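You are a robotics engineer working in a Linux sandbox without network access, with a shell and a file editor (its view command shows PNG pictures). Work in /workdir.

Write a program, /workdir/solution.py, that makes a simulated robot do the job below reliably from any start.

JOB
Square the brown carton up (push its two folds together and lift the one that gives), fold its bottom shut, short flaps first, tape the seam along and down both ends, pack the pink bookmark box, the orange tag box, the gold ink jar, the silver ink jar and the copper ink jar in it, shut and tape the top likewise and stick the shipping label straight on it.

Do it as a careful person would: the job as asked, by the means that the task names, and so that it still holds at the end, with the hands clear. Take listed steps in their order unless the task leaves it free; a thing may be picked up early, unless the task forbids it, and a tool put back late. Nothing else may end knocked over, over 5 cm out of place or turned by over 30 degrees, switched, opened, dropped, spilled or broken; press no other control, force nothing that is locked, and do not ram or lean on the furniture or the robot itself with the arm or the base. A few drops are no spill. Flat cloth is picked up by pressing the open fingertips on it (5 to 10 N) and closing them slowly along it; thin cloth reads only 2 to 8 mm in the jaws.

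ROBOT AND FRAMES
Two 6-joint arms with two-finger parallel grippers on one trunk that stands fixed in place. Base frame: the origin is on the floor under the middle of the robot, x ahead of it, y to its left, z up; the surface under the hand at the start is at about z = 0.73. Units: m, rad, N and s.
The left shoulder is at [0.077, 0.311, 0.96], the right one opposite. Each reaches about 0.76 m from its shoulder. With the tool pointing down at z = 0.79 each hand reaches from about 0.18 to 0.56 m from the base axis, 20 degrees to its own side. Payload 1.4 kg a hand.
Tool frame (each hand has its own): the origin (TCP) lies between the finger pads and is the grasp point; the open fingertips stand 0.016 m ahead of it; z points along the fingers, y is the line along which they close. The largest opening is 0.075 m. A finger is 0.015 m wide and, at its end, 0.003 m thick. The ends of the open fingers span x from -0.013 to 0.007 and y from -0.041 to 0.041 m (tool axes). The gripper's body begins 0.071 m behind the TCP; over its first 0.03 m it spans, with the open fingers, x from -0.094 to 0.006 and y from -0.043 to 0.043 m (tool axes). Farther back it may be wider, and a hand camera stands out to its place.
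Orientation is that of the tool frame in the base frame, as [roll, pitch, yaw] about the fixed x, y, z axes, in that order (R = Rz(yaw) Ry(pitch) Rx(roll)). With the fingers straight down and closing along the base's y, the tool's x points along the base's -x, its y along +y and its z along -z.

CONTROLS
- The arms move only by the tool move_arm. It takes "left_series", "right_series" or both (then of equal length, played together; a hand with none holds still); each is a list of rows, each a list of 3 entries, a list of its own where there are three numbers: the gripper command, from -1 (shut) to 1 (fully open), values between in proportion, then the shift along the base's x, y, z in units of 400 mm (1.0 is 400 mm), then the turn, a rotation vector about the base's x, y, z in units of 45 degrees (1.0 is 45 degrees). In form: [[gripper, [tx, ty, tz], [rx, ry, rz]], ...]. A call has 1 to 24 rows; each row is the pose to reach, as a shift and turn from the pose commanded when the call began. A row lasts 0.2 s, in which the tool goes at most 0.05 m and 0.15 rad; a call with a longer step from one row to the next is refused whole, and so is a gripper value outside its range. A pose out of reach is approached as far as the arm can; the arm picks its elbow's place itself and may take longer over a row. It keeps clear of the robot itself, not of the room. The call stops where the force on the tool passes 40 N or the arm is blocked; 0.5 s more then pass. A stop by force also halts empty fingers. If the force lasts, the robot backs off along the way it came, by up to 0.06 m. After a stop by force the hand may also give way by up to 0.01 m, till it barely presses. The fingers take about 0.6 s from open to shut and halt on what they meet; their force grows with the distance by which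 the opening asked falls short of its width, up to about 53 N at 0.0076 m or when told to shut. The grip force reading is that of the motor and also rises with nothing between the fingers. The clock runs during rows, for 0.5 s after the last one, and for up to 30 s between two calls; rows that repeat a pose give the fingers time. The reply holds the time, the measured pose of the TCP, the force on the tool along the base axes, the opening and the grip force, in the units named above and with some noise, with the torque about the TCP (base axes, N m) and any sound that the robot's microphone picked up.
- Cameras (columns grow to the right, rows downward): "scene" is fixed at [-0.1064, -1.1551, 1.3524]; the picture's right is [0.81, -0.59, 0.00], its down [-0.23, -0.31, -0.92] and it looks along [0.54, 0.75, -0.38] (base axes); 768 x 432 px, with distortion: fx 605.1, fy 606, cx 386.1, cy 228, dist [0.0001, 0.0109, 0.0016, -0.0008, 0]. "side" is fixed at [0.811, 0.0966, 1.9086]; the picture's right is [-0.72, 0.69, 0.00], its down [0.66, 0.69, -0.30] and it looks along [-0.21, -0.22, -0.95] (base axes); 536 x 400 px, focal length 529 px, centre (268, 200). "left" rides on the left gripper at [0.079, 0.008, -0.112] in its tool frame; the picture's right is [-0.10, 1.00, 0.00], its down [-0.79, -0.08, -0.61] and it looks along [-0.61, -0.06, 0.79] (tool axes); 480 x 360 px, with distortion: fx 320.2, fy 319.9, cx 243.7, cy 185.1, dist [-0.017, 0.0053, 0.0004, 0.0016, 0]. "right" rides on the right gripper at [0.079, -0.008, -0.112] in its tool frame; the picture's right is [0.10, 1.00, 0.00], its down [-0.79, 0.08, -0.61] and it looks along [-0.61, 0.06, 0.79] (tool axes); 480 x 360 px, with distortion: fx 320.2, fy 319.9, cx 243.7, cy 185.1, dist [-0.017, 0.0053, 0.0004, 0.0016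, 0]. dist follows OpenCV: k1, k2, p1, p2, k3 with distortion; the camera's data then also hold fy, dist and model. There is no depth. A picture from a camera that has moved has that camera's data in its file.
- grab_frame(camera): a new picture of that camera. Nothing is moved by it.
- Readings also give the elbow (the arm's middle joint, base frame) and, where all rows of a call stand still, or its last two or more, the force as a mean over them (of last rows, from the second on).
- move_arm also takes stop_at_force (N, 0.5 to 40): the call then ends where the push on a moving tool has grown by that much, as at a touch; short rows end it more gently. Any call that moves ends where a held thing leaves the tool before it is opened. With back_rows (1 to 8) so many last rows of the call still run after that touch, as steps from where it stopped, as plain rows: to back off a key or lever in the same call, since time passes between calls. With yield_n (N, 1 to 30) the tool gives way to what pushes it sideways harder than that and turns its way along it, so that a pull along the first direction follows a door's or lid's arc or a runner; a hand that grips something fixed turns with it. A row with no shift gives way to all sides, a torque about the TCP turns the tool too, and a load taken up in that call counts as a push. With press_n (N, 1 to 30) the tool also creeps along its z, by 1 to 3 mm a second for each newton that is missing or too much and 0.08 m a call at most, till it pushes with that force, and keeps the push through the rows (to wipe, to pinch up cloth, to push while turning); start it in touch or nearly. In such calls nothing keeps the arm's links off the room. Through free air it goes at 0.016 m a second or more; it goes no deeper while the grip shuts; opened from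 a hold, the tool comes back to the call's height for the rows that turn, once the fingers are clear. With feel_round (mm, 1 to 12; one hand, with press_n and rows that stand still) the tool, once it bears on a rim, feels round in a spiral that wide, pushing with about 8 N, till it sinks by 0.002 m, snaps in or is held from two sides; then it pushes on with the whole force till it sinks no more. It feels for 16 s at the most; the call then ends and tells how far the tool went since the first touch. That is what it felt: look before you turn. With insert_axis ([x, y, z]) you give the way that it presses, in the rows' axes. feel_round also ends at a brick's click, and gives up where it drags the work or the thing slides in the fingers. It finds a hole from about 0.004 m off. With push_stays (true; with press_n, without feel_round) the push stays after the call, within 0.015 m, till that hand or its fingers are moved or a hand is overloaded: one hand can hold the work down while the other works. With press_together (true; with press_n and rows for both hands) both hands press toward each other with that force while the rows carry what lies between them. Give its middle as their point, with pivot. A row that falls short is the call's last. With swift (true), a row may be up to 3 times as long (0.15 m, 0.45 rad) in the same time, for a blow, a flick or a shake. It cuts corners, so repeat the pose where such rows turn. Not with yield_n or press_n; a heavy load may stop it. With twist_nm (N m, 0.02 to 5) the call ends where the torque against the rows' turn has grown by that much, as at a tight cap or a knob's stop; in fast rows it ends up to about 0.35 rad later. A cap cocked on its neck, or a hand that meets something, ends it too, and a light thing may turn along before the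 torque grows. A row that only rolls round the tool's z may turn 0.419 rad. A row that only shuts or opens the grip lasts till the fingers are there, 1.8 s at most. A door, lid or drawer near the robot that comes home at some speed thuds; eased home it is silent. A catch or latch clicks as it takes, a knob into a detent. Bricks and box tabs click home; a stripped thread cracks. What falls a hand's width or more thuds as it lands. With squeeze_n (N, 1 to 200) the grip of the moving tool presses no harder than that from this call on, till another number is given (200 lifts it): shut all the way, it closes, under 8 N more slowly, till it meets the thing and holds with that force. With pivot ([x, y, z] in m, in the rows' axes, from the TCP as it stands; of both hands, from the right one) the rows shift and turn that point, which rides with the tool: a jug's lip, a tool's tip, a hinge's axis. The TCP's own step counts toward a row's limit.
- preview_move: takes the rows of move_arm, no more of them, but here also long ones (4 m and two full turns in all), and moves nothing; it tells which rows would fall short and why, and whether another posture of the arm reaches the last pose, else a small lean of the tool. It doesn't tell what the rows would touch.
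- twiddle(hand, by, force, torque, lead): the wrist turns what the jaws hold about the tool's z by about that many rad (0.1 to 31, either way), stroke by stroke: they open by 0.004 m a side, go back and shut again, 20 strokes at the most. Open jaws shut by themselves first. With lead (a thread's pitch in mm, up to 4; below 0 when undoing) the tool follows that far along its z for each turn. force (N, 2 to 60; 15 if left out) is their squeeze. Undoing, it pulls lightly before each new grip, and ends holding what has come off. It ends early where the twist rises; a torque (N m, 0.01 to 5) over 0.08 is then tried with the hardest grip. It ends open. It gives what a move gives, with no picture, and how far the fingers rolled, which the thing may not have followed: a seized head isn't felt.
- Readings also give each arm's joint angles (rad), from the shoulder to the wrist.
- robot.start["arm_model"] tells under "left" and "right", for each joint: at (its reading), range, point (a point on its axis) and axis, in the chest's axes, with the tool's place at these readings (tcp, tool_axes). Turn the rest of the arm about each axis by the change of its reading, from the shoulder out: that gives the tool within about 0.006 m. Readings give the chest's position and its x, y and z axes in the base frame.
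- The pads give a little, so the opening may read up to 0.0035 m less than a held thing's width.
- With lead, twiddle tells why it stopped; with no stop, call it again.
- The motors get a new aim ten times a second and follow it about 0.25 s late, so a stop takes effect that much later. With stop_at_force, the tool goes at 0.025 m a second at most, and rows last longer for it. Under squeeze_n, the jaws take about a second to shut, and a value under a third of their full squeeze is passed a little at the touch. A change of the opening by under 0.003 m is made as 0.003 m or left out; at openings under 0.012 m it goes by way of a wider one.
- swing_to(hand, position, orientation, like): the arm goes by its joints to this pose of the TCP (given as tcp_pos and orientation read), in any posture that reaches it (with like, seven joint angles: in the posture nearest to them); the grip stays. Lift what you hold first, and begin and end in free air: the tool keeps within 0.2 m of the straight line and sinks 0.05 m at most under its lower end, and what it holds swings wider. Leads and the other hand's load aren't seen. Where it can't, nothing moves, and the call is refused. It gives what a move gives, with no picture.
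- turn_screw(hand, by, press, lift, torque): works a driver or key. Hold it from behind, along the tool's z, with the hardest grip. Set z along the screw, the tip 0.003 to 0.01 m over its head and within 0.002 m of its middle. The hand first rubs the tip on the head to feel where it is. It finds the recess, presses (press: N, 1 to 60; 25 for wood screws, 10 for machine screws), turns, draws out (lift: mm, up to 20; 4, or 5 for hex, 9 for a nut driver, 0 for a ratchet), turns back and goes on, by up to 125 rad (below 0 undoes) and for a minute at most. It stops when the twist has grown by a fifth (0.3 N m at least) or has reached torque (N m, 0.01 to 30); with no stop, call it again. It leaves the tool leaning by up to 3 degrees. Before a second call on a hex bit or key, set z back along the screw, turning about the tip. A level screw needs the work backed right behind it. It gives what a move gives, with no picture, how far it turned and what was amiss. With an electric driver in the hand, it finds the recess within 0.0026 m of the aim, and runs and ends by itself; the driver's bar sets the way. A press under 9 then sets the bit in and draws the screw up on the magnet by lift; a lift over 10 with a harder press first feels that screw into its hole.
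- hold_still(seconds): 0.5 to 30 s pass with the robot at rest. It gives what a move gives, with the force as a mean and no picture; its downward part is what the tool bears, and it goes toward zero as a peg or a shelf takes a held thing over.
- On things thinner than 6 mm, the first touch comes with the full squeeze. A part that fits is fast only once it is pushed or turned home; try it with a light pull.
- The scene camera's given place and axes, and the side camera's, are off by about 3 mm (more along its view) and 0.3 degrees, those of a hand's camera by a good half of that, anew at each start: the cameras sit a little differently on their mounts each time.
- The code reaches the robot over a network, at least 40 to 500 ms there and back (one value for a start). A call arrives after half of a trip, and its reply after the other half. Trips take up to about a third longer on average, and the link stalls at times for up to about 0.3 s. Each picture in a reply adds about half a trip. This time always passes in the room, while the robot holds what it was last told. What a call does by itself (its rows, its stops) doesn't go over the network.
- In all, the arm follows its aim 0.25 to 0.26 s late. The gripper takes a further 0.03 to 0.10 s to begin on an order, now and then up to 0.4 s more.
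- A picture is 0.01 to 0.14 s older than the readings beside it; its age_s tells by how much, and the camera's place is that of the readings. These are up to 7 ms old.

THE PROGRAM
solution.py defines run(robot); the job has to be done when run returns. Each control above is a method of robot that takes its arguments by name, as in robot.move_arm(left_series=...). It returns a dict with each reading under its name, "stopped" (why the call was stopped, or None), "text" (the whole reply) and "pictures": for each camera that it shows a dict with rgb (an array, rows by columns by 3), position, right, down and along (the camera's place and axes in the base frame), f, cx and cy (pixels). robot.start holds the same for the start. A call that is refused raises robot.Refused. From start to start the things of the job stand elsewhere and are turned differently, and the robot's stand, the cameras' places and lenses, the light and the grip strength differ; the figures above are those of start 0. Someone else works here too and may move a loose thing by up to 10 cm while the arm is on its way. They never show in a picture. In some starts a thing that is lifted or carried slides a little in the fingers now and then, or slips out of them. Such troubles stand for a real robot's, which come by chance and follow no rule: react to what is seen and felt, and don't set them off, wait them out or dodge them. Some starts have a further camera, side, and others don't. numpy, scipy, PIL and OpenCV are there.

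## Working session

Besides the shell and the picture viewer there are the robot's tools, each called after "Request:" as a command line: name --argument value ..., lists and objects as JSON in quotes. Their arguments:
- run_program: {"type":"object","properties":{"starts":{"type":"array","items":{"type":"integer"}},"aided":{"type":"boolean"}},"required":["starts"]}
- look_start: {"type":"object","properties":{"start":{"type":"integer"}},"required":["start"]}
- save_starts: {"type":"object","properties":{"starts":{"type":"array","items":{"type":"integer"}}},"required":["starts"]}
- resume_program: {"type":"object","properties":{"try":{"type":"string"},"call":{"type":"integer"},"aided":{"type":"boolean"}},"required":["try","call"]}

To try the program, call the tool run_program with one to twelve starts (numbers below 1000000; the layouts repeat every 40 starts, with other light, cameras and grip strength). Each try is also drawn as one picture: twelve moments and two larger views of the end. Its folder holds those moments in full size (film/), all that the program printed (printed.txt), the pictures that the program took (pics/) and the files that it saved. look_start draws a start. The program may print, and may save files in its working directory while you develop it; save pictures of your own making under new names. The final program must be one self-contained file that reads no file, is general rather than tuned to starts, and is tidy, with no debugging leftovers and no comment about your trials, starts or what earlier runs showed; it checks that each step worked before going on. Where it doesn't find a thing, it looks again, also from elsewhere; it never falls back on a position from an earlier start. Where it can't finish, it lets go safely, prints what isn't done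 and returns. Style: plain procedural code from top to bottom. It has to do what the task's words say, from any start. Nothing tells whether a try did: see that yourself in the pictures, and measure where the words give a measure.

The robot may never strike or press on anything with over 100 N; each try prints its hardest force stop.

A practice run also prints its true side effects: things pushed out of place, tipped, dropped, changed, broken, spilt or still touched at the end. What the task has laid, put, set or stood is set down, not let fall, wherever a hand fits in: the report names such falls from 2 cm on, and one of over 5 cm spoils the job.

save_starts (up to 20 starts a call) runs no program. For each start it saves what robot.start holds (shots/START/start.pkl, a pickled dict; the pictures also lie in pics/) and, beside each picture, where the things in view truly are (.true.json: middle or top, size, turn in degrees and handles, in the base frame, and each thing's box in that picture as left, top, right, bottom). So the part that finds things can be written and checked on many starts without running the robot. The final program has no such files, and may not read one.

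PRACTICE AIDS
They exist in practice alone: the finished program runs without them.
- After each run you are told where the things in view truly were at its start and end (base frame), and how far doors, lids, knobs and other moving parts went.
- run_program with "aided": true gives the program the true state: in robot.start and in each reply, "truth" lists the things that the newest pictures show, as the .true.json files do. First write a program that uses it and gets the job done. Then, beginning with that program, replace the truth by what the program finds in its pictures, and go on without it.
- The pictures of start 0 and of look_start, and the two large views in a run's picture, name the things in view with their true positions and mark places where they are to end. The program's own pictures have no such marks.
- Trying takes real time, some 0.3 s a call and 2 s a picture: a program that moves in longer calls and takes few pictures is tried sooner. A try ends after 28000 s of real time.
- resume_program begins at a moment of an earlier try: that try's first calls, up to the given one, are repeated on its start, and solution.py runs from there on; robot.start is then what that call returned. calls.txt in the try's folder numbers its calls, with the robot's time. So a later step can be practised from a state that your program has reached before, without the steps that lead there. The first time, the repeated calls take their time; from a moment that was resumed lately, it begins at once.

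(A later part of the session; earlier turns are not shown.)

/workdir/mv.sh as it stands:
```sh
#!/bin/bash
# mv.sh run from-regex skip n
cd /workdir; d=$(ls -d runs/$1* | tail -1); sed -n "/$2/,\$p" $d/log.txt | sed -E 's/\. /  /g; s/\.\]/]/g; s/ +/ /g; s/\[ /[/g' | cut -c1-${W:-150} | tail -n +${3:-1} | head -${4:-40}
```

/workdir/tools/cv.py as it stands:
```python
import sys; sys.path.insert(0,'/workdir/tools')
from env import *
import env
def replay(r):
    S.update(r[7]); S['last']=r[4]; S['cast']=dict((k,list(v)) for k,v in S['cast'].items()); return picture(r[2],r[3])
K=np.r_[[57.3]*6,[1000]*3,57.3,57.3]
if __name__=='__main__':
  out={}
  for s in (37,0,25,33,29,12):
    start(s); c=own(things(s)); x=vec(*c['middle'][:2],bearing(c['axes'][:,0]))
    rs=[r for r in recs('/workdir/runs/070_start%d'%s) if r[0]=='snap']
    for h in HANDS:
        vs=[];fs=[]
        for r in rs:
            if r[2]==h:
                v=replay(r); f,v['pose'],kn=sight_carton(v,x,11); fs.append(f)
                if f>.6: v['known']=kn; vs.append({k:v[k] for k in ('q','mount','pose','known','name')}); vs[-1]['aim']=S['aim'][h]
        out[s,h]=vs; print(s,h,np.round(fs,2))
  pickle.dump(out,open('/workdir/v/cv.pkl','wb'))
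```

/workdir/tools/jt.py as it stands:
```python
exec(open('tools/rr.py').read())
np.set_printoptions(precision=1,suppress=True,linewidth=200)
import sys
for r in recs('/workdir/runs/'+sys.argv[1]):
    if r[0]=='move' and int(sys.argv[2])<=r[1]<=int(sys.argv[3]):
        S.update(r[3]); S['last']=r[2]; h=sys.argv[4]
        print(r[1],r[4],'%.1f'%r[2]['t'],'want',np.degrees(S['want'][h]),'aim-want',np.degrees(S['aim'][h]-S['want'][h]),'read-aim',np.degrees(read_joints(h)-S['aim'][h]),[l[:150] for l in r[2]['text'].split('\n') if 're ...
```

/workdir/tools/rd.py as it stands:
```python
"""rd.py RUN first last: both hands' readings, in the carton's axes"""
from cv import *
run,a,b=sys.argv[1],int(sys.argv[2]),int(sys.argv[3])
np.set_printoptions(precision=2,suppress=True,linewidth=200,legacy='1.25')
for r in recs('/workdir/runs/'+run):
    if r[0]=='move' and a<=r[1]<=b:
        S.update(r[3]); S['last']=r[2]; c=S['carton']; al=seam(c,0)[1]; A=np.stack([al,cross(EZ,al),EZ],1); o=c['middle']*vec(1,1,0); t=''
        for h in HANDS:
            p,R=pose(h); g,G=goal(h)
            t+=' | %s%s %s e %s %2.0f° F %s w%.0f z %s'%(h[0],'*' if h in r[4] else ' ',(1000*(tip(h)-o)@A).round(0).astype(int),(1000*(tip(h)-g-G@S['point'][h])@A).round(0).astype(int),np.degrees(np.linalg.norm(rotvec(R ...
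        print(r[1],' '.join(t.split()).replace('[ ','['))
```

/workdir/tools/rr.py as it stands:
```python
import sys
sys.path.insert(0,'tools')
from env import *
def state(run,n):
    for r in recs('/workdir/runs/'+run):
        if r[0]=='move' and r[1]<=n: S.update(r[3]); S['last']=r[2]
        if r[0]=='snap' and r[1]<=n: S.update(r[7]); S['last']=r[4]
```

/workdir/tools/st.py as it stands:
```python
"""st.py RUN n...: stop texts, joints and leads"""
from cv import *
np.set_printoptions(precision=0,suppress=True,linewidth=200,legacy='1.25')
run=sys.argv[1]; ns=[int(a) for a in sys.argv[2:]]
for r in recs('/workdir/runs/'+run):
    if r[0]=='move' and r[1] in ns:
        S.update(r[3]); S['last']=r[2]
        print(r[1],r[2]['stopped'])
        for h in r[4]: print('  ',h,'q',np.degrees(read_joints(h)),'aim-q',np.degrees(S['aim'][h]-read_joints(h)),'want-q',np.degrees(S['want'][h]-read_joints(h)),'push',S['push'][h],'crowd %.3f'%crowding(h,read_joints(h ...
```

View /workdir/v/a.png

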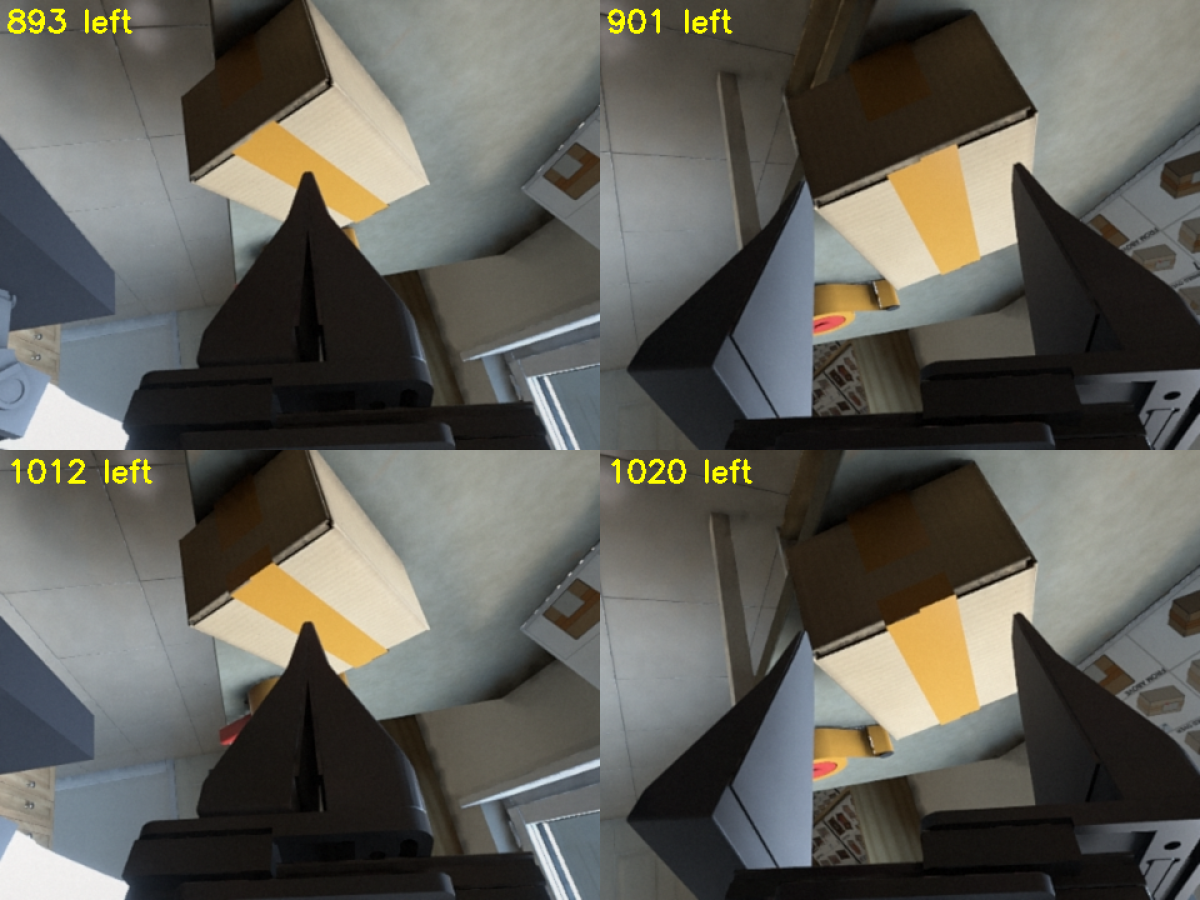

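```bash
cd /workdir && python3 tools/jt.py 115_start332 872 882 right | cut -c1-260; python3 tools/rd.py 115_start332 872 882 | cut -c1-200; python3 tools/jt.py 115_start332 992 1001 right | cut -c1-260; python3 tools/st.py 115_start332 876 | cut -c1-250
```

```text
872 ['right'] 1765.1 want [ 73.5 -11.8 143.6 -20.2 -45.1 -29.7] aim-want [ 0.4  0.9 -1.2  0.1 -0.9  1.7] read-aim [ 0.2 -0.2  1.7 -1.7  0.6 -2.8] []
873 ['right'] 1766.3 want [ 74.3 -11.2 143.  -19.9 -45.8 -29.2] aim-want [ 0.4  0.9 -1.2  0.1 -0.9  1.7] read-aim [ 0.3  0.1  1.9 -1.6  1.3 -1.4] []
874 ['right'] 1767.5 want [ 75.2 -10.7 142.5 -19.6 -46.6 -28.7] aim-want [ 0.4  0.9 -1.2  0.1 -0.9  1.7] read-aim [ 0.2  0.   2.4 -1.2  1.8 -1.3] []
875 ['right'] 1769.2 want [ 78.1  -3.6 144.8 -28.6 -50.3 -30.5] aim-want [-0.9  0.4  0.9  0.6 -8.6 -8.1] read-aim [ 0.5 -0.3  0.5 -1.4  3.  -0. ] []
876 ['right'] 1770.6 want [ 79.9   1.  145.4 -34.  -52.8 -32.9] aim-want [-0.9  0.4  1.   0.9 -8.5 -8. ] read-aim [-0.3 -0.2  0.8 -1.9  3.3 -1. ] []
877 ['right'] 1772.0 want [ 80.5   4.4 146.3 -38.3 -53.7 -33.8] aim-want [-0.9  0.5  1.1  0.9 -8.5 -7.9] read-aim [-0.  -0.4  0.5 -2.   2.3 -2.3] []
878 ['right'] 1773.3 want [ 80.5   7.  147.3 -42.  -53.7 -33.8] aim-want [-0.9  0.5  1.1  0.9 -8.5 -7.9] read-aim [ 0.1 -0.6 -0.3 -1.8  0.9 -4.1] []
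879 ['right'] 1774.8 want [ 80.5  10.1 148.3 -46.  -53.7 -33.8] aim-want [-0.9  0.5  1.2  0.9 -8.5 -7.8] read-aim [ 0.1 -0.9 -0.  -2.4 -0.4 -7. ] []
880 ['right'] 1776.1 want [ 81.1  10.5 147.6 -45.4 -54.3 -33.4] aim-want [ 0.4  0.1 -1.8 -1.1 -3.1 -2. ] read-aim [ -0.2  -0.5   1.2  -1.6  -4.9 -11.6] []
881 ['right'] 1778.4 want [ 87.6  12.  138.2 -33.1 -60.1 -28.1] aim-want [ 0.4  0.1 -1.8 -0.5 -3.4 -1.6] read-aim [-0.3 -0.1  2.3 -5.   2.1 -3.3] []
882 ['right'] 1780.0 want [ 87.5  -0.9 127.8  -9.8 -60.  -28.2] aim-want [ 0.3 -1.9 -1.9 -0.5 -3.1 -1.9] read-aim [-0.4  2.2  1.2 -4.1  2.  -2.5] []
872 | l [-49 56 835] e [-4 -2 -4] 1° F [3 0 12] w0 z [0.3 -0.7 -0.6] | r* [-112 9 853] e [-1 2 0] 1° F [2 -2 -2] w22 z [0.3 0.9 -0.2]
873 | l [-49 56 835] e [-4 -2 -4] 1° F [3 0 14] w0 z [0.3 -0.7 -0.6] | r* [-122 9 845] e [-7 2 -7] 1° F [1 -3 -4] w22 z [0.3 0.9 -0.3]
874 | l [-49 56 835] e [-4 -2 -4] 1° F [3 1 13] w0 z [0.3 -0.7 -0.6] | r* [-126 6 842] e [-5 -1 -11] 2° F [3 -2 -5] w22 z [0.3 0.9 -0.3]
875 | l [-49 56 835] e [-4 -2 -4] 2° F [2 1 15] w0 z [0.3 -0.7 -0.6] | r* [-81 -17 859] e [44 -24 28] 11° F [-1 -1 -2] w22 z [0.4 0.9 -0.2]
876 | l [-49 56 835] e [-4 -2 -4] 2° F [2 0 14] w0 z [0.3 -0.7 -0.6] | r* [-77 -19 856] e [49 -26 30] 11° F [0 1 -2] w22 z [0.4 0.9 -0.2]
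877 | l [-49 56 835] e [-4 -2 -4] 2° F [2 0 14] w0 z [0.3 -0.7 -0.6] | r* [-75 -21 854] e [51 -28 38] 13° F [0 0 -1] w22 z [0.4 0.9 -0.2]
878 | l [-49 56 835] e [-4 -2 -4] 2° F [3 0 13] w0 z [0.3 -0.7 -0.6] | r* [-71 -24 853] e [55 -31 50] 14° F [1 0 1] w22 z [0.4 0.9 -0.2]
879 | l [-49 56 835] e [-4 -2 -4] 2° F [2 0 13] w0 z [0.3 -0.7 -0.6] | r* [-63 -29 852] e [63 -36 62] 17° F [0 0 3] w22 z [0.5 0.9 -0.2]
880 | l [-49 56 835] e [-4 -2 -4] 2° F [3 0 13] w0 z [0.3 -0.7 -0.6] | r* [-86 -12 850] e [44 -19 60] 13° F [2 -1 3] w22 z [0.4 0.9 -0.1]
881 | l [-49 56 835] e [-4 -2 -4] 2° F [2 1 15] w0 z [0.3 -0.7 -0.6] | r* [-172 15 821] e [4 8 16] 3° F [2 -2 -4] w22 z [0.3 0.9 -0.2]
882 | l [-49 56 835] e [-4 -2 -4] 2° F [3 -1 13] w0 z [0.3 -0.7 -0.6] | r* [-176 18 912] e [0 11 17] 3° F [1 1 -6] w22 z [0.3 0.9 -0.2]
992 ['right'] 1998.8 want [ 68.5 -14.4 147.2 -22.9 -40.7 -32. ] aim-want [ 0.4  0.9 -1.2  0.2 -0.9  1.7] read-aim [ 0.4 -0.4  1.5 -0.1  0.6 -1.1] []
993 ['right'] 1999.9 want [ 69.5 -13.9 146.8 -22.7 -41.6 -31.5] aim-want [ 0.4  0.9 -1.2  0.1 -0.9  1.7] read-aim [ 0.2 -0.1  1.9  0.2  1.3 -0.8] []
994 ['right'] 2001.7 want [ 72.5  -6.6 149.7 -32.7 -45.4 -33.4] aim-want [-0.9  0.4  0.7 -0.4 -8.4 -8.1] read-aim [ 1.1 -0.2 -0.4 -1.2  8.1  5.2] []
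995 ['right'] 2003.0 want [ 74.5  -1.6 150.6 -38.8 -48.2 -35.9] aim-want [-0.9  0.4  0.9 -0.1 -8.3 -8. ] read-aim [ 1.3 -0.3 -0.1 -2.8  8.   4.3] []
996 ['right'] 2004.4 want [ 75.2   2.1 151.5 -43.5 -49.  -36.8] aim-want [-0.9  0.4  0.9 -0.  -8.2 -7.9] read-aim [ 1.2 -0.2 -0.5 -3.1  7.7  4.1] []
997 ['right'] 2005.7 want [ 75.2   5.1 152.5 -47.6 -49.1 -36.8] aim-want [-0.9  0.5  1.  -0.  -8.2 -7.9] read-aim [ 1.4 -0.2 -0.5 -3.5  7.5  3.7] []
998 ['right'] 2007.1 want [ 75.2   8.7 153.4 -52.  -49.1 -36.8] aim-want [-0.9  0.5  1.1 -0.  -8.2 -7.8] read-aim [ 1.4 -0.3 -0.5 -3.9  7.4  3.7] []
999 ['right'] 2008.5 want [ 75.9   9.  152.8 -51.5 -49.7 -36.4] aim-want [ 0.4  0.1 -1.8 -1.6 -2.9 -2.1] read-aim [ 0.1  0.5  1.5 -2.   1.7 -1.7] []
1000 ['right'] 2010.8 want [ 83.3   9.5 144.4 -39.6 -56.6 -31.5] aim-want [ 0.4  0.1 -1.8 -0.9 -3.2 -1.6] read-aim [ 0.1  0.3  1.9 -3.5  2.  -2.6] []
1001 ['right'] 2012.5 want [ 83.2  -5.3 134.  -14.5 -56.5 -31.6] aim-want [ 0.3 -1.9 -2.  -0.9 -2.9 -1.8] read-aim [ 0.   1.9  2.5 -4.1  1.8 -2.1] []
876 None
   right q [ 79.   1. 147. -35. -58. -42.] aim-q [ 0.  0. -1.  2. -3.  1.] want-q [ 1. -0. -2.  1.  5.  9.] push [ 3. -4. -0.] crowd 0.176
```

```bash
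cd /workdir && W=170 ./mv.sh 115 'MARK steady 983' 1 62 | grep -v "travel\|aim" | cut -c1-100 | grep "near\|heard\|edge\|off" | tr '\n' ';'; echo; for d in runs/113_start3[23]*; do grep -h "edge .*past\|near 0" $d/log.txt | awk '/edge/{e=$4" "$6} /near 0.009/{printf "[%s] %s %s %s %s..", e,$3,$4,$5,$6} /near 0.05/{printf "%s %s %s %s  ",$3,$4,$5,$6}' | sed 's/\.//g; s/\[ /[/g; s/ F//g'; echo; done
```

```text
 ! heard: rip; off 143 [3 -8 1]; ! heard: rip; off 173 [3 -7 2]; ! heard: rip; off 198 [8 -6 2]; edge -18 past -25 sunk -3 False; edge -13 past -22 sunk -3 False; edge -9 past -15 sunk -3 False; edge -4 past -9 sunk -3 False; edge 0 past -4 sunk -3 True; ! heard: rip; edge 5 past 9 sunk 5 True; edge 9 past 13 sunk 10 True; ! heard: rip; near 0.009 [5 3 9] F [-5 1 -3]; near 0.015 [5 4 11] F [-4 -0 -2]; near 0.025 [5 5 13] F [-5 0 -3]; near 0.037 [5 5 14] F [-5 -1 -2]; near 0.05 [5 5 15] F [-5 -0 -1];heard ripripripripripripripriprip; ! heard: snap;
[8 12] [6 -5 1][7 -5 5]  [7 13] [4 -6 -3][4 -2 3]  [14 18] [8 -6 2][8 -5 5]  
[12 12] [9 -6 -1][9 -4 4]  [8 14] [4 -5 -4][5 -6 1]  

[11 14] [8 -6 -0][8 -5 5]  [11 15] [6 -5 0][7 -8 4]  [7 11] [6 -7 -3][6 -4 1]  
[11 20] [8 -8 -1][9 -6 3]  

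[7 8] [2 -3 -3][2 -1 3]  [11 15] [5 -6 -3][5 -5 3]  
[9 13] [4 -6 -5][7 -6 -1]  [10 18] [7 -9 -4][8 -7 1]  [5 8] [6 -8 -5][6 -5 -1]  [10 15] [9 -9 -4][9 -6 0]  
[10 13] [6 -6 0][8 -7 5]  [13 16] [9 -9 -1][9 -8 3]  
[16 17] [8 -6 2][9 -6 6]  

[5 8] [3 -3 -1][3 -1 4]  [5 16] [4 -7 -1][4 -3 4]  
```

```bash
cd /workdir && ls && wc -l src/*.py && cat src/gun.py
```

```text
__pycache__
cl.sh
exp
last.sh
lg.sh
m.sh
mk.sh
mv.sh
old
pics
r.sh
runs
sees.sh
shots
solution.py
sq.sh
src
start0
tools
v
   614 src/base.py
    75 src/carton.py
    74 src/dbg.py
   238 src/flaps.py
   207 src/gun.py
   126 src/label.py
    74 src/main.py
   189 src/pack.py
   264 src/see.py
   230 src/square.py
   142 src/survey.py
   263 src/things.py
   116 src/turn.py
  2612 total


# ---------------------------------------------------------------- the tape gun

ROLLER, ROLLER_RADIUS = vec(0.104, -0.051, 0), 0.012
GUN_BALLS = np.array([[0, 0, 0, 0.056], [0.104, -0.051, 0.013, 0.014], [0.104, -0.051, -0.013, 0.014], [0.08, -0.035, 0, 0.024]]
                     + [[x, -0.025, 0, 0.018] for x in (-0.125, -0.15, -0.175)])


def lying_gun(x):
    """The gun's frame: the roll's middle, x along the handle to the nose, z along the roll's axis."""
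    return placed(x, TABLE + 0.029)


def gun_hold(side, slant, tilt=0):
    """The tool's pose on the handle, in the gun's frame; its camera is toward the nose where side is 1."""
    return tip_at(vec(-0.08, -0.025, 0) - 0.016 * rot(EX, tilt) @ EZ, rot(EX, tilt) @ rot(EY, -slant) @ frame(-EZ, side * EX))


def gun_at(roller, toward, lean):
    """The gun in use: its handle leans from upright by lean, toward the end where the tape is torn off."""
    G = rot(cross(toward, EZ), lean) @ np.stack([-EZ, toward, cross(toward, EZ)], 1)
    return roller - G @ ROLLER, G


def beyond(outer, inner):
    """The frame in which inner is the pose that outer is in the base frame."""
    R = outer[1] @ inner[1].T
    return outer[0] - R @ inner[0], R


def grasp_gun(side, slant, tilt=0):
    """Takes the gun by its handle and lifts it a little, unless it has been moved. Taken with a tilt, it comes to lie square in the fingers."""
    open_to('right', 0.05)
    travel('right', shifted(within(lying_gun(S['at']['gun']), gun_hold(side, slant, tilt)), 0.055 * EZ))
    settle('right', tries=1)
    if not recheck('gun', 'right'):
        return False
    start = within(lying_gun(S['at']['gun']), gun_hold(side, slant, tilt))
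    must(room('right', *shifted(start, 0.055 * EZ)) > 0.05, 'the tape gun is out of reach')
    go('right', shifted(start, 0.015 * EZ), step=0.02)
    go('right', start, step=0.005)
    settle('right', tries=1)
    must(0.015 < grip('right', 0, rows=5, squeeze_n=200) < 0.028 + abs(tilt) / 4000, 'the fingers missed the tape gun')
    S['hold'], S['taken']['right'] = beyond((np.zeros(3), np.eye(3)), gun_hold(side, slant)), ('gun', start)
    S['held']['right'] = np.c_[S['hold'][0] + GUN_BALLS[:, :3] @ S['hold'][1].T, GUN_BALLS[:, 3]]
    S['load']['right'] = np.r_[S['hold'][0] + S['hold'][1] @ vec(-0.01, -0.015, 0), 4.5]
    S['things'].pop('gun')
    must(go('right', shifted(start, (0.04 + abs(tilt) / 1000) * EZ), step=0.015), 'the tape gun slipped from the fingers')
    return True


def drop_gun(x):
    """Lays the gun down at a place and turn."""
    end = beyond(lying_gun(x), S['hold'])
    travel('right', shifted(end, 0.04 * EZ))
    go('right', shifted(end, 0.012 * EZ), step=0.02)
    S['load']['right'] = np.zeros(4)
    go('right', end, step=0.004)
    grip('right', 0.05)
    let_off('right')
    go('right', shifted(end, 0.055 * EZ))
    note('gun', x)


def taping_room(x):
    """How far the joints stay from their ends when the gun is lifted from a place with the hold for taping."""
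    return room('right', *shifted(within(lying_gun(x), gun_hold(1, 22)), 0.055 * EZ))


def shift_gun(x):
    """Brings the gun to a place and turn, unless it lies about there; where no one hold will do for the whole turn, in stages."""
    if 'gun' not in S['things']:
        seek('gun', [picture(name) for name in S['fixed']])
    for _ in range(6):
        now, boxes, ways = S['at']['gun'], obstacles('gun')[1:], []
        turn = wrap(x[2] - now[2])
        if np.linalg.norm((now - x)[:2]) < 0.02 and abs(turn) < 8 and (taping_room(now) > 0.1 or x is S['home']):
            return
        for extra, rest in [(0, 0)] + [(15 + abs(rest) / 10, rest) for rest in range(-120, 121, 20) if 0 < abs(rest) < abs(turn) - 10]:
            there = lying_gun(x - rest * EZ)
            if not rest or (gaps(there[0] + GUN_BALLS[:, :3] @ there[1].T, boxes) - GUN_BALLS[:, 3]).min() > 0.02:
                for hold in [(side, slant, tilt) for side in (-1, 1) for slant in (-30, -15, 0, 12, 22, 32, 45) for tilt in range(-30, 31, 10)]:
                    ends = within(lying_gun(now), gun_hold(*hold)), within(there, gun_hold(*hold[:2]))
                    ways.append((extra + abs(hold[1] - 22) / 30 + abs(hold[2]) / 3, [shifted(end, rise * EZ) + (hold, rest) for end in ends for rise in (0.005, 0.055)]))
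        way, cost = easiest('right', ways, boxes, 0.05)
        log('shift gun', 'cost %.1f' % cost, way[0][2:])
        if cost > 80:
            del S['things']['gun']
            raise Trouble('the tape gun is out of reach')
        if grasp_gun(*way[0][2]):
            drop_gun(x - way[0][3] * EZ)
            recheck('gun', 'right')
    raise Trouble('the tape gun does not come to lie where it should')


def gun_rest():
    """Where the gun lies between its uses, so that it can be taken the right way round for taping."""
    places = [vec(max(0.45 - nearer, S['edge'] + 0.08), min(-0.56 + nearer, bench()[0][1] - 0.31), 45) for nearer in np.arange(0, 0.07, 0.01)]
    return max(places, key=lambda x: min(taping_room(x), 0.3))


def roller_to(place, lean, force, **kw):
    along = seam(S['carton'], 0)[1]
    if not go('right', beyond(gun_at(place, along, lean), S['hold']) + (force,), **kw):
        raise Trouble('the tape gun was stopped')
    return tip('right') - place


def roll_face(start, ahead, into, stations):
    """Rolls along a face of the carton through stations of distance, lean and force. Gives the start anew, on the face as it was felt."""
    for gone, lean, force in stations:
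        sunk = roller_to(start + gone * ahead, lean, force * into, step=0.012) @ into
        log('     off %.0f' % (1000 * gone), (1000 * (tip('right') - start - gone * ahead) @ shaft(S['carton'])[0]).round(0))
        must(sunk < 0.025, 'the tape gun has left the carton')
        start = start + np.sign(sunk) * np.clip(abs(sunk) - 0.003, 0, 0.008) * into
    return start


def round_edge(edge, ahead, into, lean, force, fall, clear):
    """Creeps on till the roller sinks round an edge by fall, or is clear of it, and gives the start on the next face.
    Close to the edge it presses only with this force, since the soft arm leaps round it and a long leap tears the tape."""
    for gone in np.arange(-0.018, 0.036, 0.0045):
        close = (tip('right') - edge) @ ahead > -0.015
        sunk = roller_to(edge + gone * ahead, lean, (force if close else 4.5) * into, step=0.012) @ into
        past = (tip('right') - edge) @ ahead
        log('     edge %.0f past %.0f sunk %.0f' % (1000 * gone, 1000 * past, 1000 * sunk), close)
        if sunk > fall or past > clear:
            return edge + past * ahead + ROLLER_RADIUS * into
    raise Trouble('the tape gun did not come round the carton\'s edge')


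def tape(end):
    """One stroke: up the far wall, along the seam and down the near wall, where the tape is torn off."""
    must(grasp_gun(1, 22) or grasp_gun(1, 22), 'the tape gun keeps moving')
    middle, along = seam(S['carton'], end)
    S['point']['right'] = S['hold'][0] + S['hold'][1] @ ROLLER
    across = cross(EZ, along)
    start = middle + (LONG / 2 + CARD + ROLLER_RADIUS) * along + 0.004 * across - 0.055 * EZ
    travel('right', beyond(gun_at(start + 0.05 * along + 0.005 * EZ, along, -5), S['hold']))
    roller_to(start + 0.03 * along - 0.006 * EZ, -10, 0 * EZ, step=0.02)
    settle('right', tries=1)
    roller_to(start + 0.01 * along - 0.004 * EZ, -10, 0 * EZ, step=0.008, rest=0)
    start = roll_face(start, EZ, -along, [(0.004, -10, 5), (0.019, -10, 5)])
    S['heard'] = ''
    start = roll_face(start, EZ, -along, [(0.031, -10, 5)])
    start = round_edge(start + 0.055 * EZ, EZ, -along, -9, 2.2, 0.015, 0.015)
    start = roll_face(start + 0.003 * across, -along, -EZ, [(0.007, -3, 5), (0.016, 0, 8), (0.035, 8, 8), (0.07, 10, 8), (0.113, 12, 8)])
    lift_off('left', 0.03 * EZ - 0.01 * along)
    stroke = [beyond(gun_at(middle - s * along + z * EZ, along, lean), S['hold']) for s, z, lean in ((0, 0.012, 12), (0.06, 0.012, 32), (0.12, 0.012, 50), (0.13, -0.06, 54))]
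    bear('left', [middle + s * along + 0.058 * across for s in (-0.045, -0.03, -0.015)], 16, [joints('right', *pose) for pose in stroke])
    mark('steady')
    start = roll_face(start, -along, -EZ, [(0.143, 23, 8), (0.173, 35, 8), (0.198, 45, 7)])
    start = round_edge(start - (LONG + 0.005) * along, -along, -EZ, 47, 4, 0.007, 1)
    torn = 'snap' in S['heard']
    for depth, lean in ((0.009, 50), (0.015, 53), (0.025, 54), (0.037, 54), (0.05, 54)):
        miss = roller_to(start - depth * EZ, lean, 5 * along, step=0.012)
        log('     near', depth, (1000 * miss @ shaft(S['carton'])[0]).round(0), 'F', (S['last']['right_wrist_force'] @ shaft(S['carton'])[0]).round(0))
    start = start - depth * EZ
    roller_to(start - 0.004 * along, 54, 0 * EZ, rest=0)
    go('right', shifted(goal('right'), 0.015 * EZ - 0.046 * along), step=0.008)
    go('right', shifted(goal('right'), 0.09 * EZ))
    lift_off('left')
    S['point']['right'] = TIP
    log('heard', S['heard'].replace('None', ''))
    park('left')
    drop_gun(gun_rest())
    must(not torn, 'the tape tore')


def tape_shows(view, at, along, across):
    """Whether a strip as wide as the tape stands out by its hue near a place on the carton; None where the view does not show that place."""
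    points = at + np.arange(-24, 25)[:, None] * 0.002 * across + vec(-0.004, 0, 0.004)[:, None, None] * along
    hue = np.where(in_sight(view, points[1], []), sample(view['hues'], pixels(view, points)[0]).mean(0) @ vec(1.3, 0.7), np.nan)
    rises = np.array([[np.mean(hue[m + side * np.arange(5, 10)] - hue[m + side * np.arange(14, 19)]) for side in (-1, 1)] for m in range(18, 31)])
    return max(rises.min(1).max(), (-rises).min(1).max()) > 0.09 if np.isfinite(rises).all() else None


def check_tape(end):
    """Looks at the seam and at both ends of the carton, each with the nearer hand."""
    (middle, along), views = seam(S['carton'], end), [picture('scene')]
    across = cross(EZ, along)
    for hand, out in (('right', along), ('left', -along)):
        open_to(hand, 0.075)
        aim_camera(hand, middle + LONG / 2 * out - 0.02 * EZ, -out - 0.8 * EZ, 0.27)
        views.append(picture(hand))
        park(hand)
        wall = [tape_shows(views[-1], middle + (LONG / 2 + CARD) * out - depth * EZ, EZ, across) for depth in (0.018, 0.032)]
        log('  tape wall', hand, wall)
        must(False not in wall, 'the tape does not run down both ends')
    top = [[tape_shows(view, middle + s * along, along, across) for view in views] for s in np.linspace(-0.09, 0.09, 7)]
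    log('  tape top', top)
    must(sum(False in spot[:2] and True not in spot for spot in top) < 3, 'the tape does not cover the seam')


def seal(end):
    """Folds the end that is up shut and tapes it."""
    flaps = 4 * end + np.array([0, 2, 1, 3])
    if S['carton']['flaps'][flaps].max() >= 25:
        view_carton(flaps)
    shift_gun(gun_rest())
    stand(end, 1.2)
    fold_flaps(end)
    mark('shut')
    tape(end)
    view_carton()
    check_tape(end)
```

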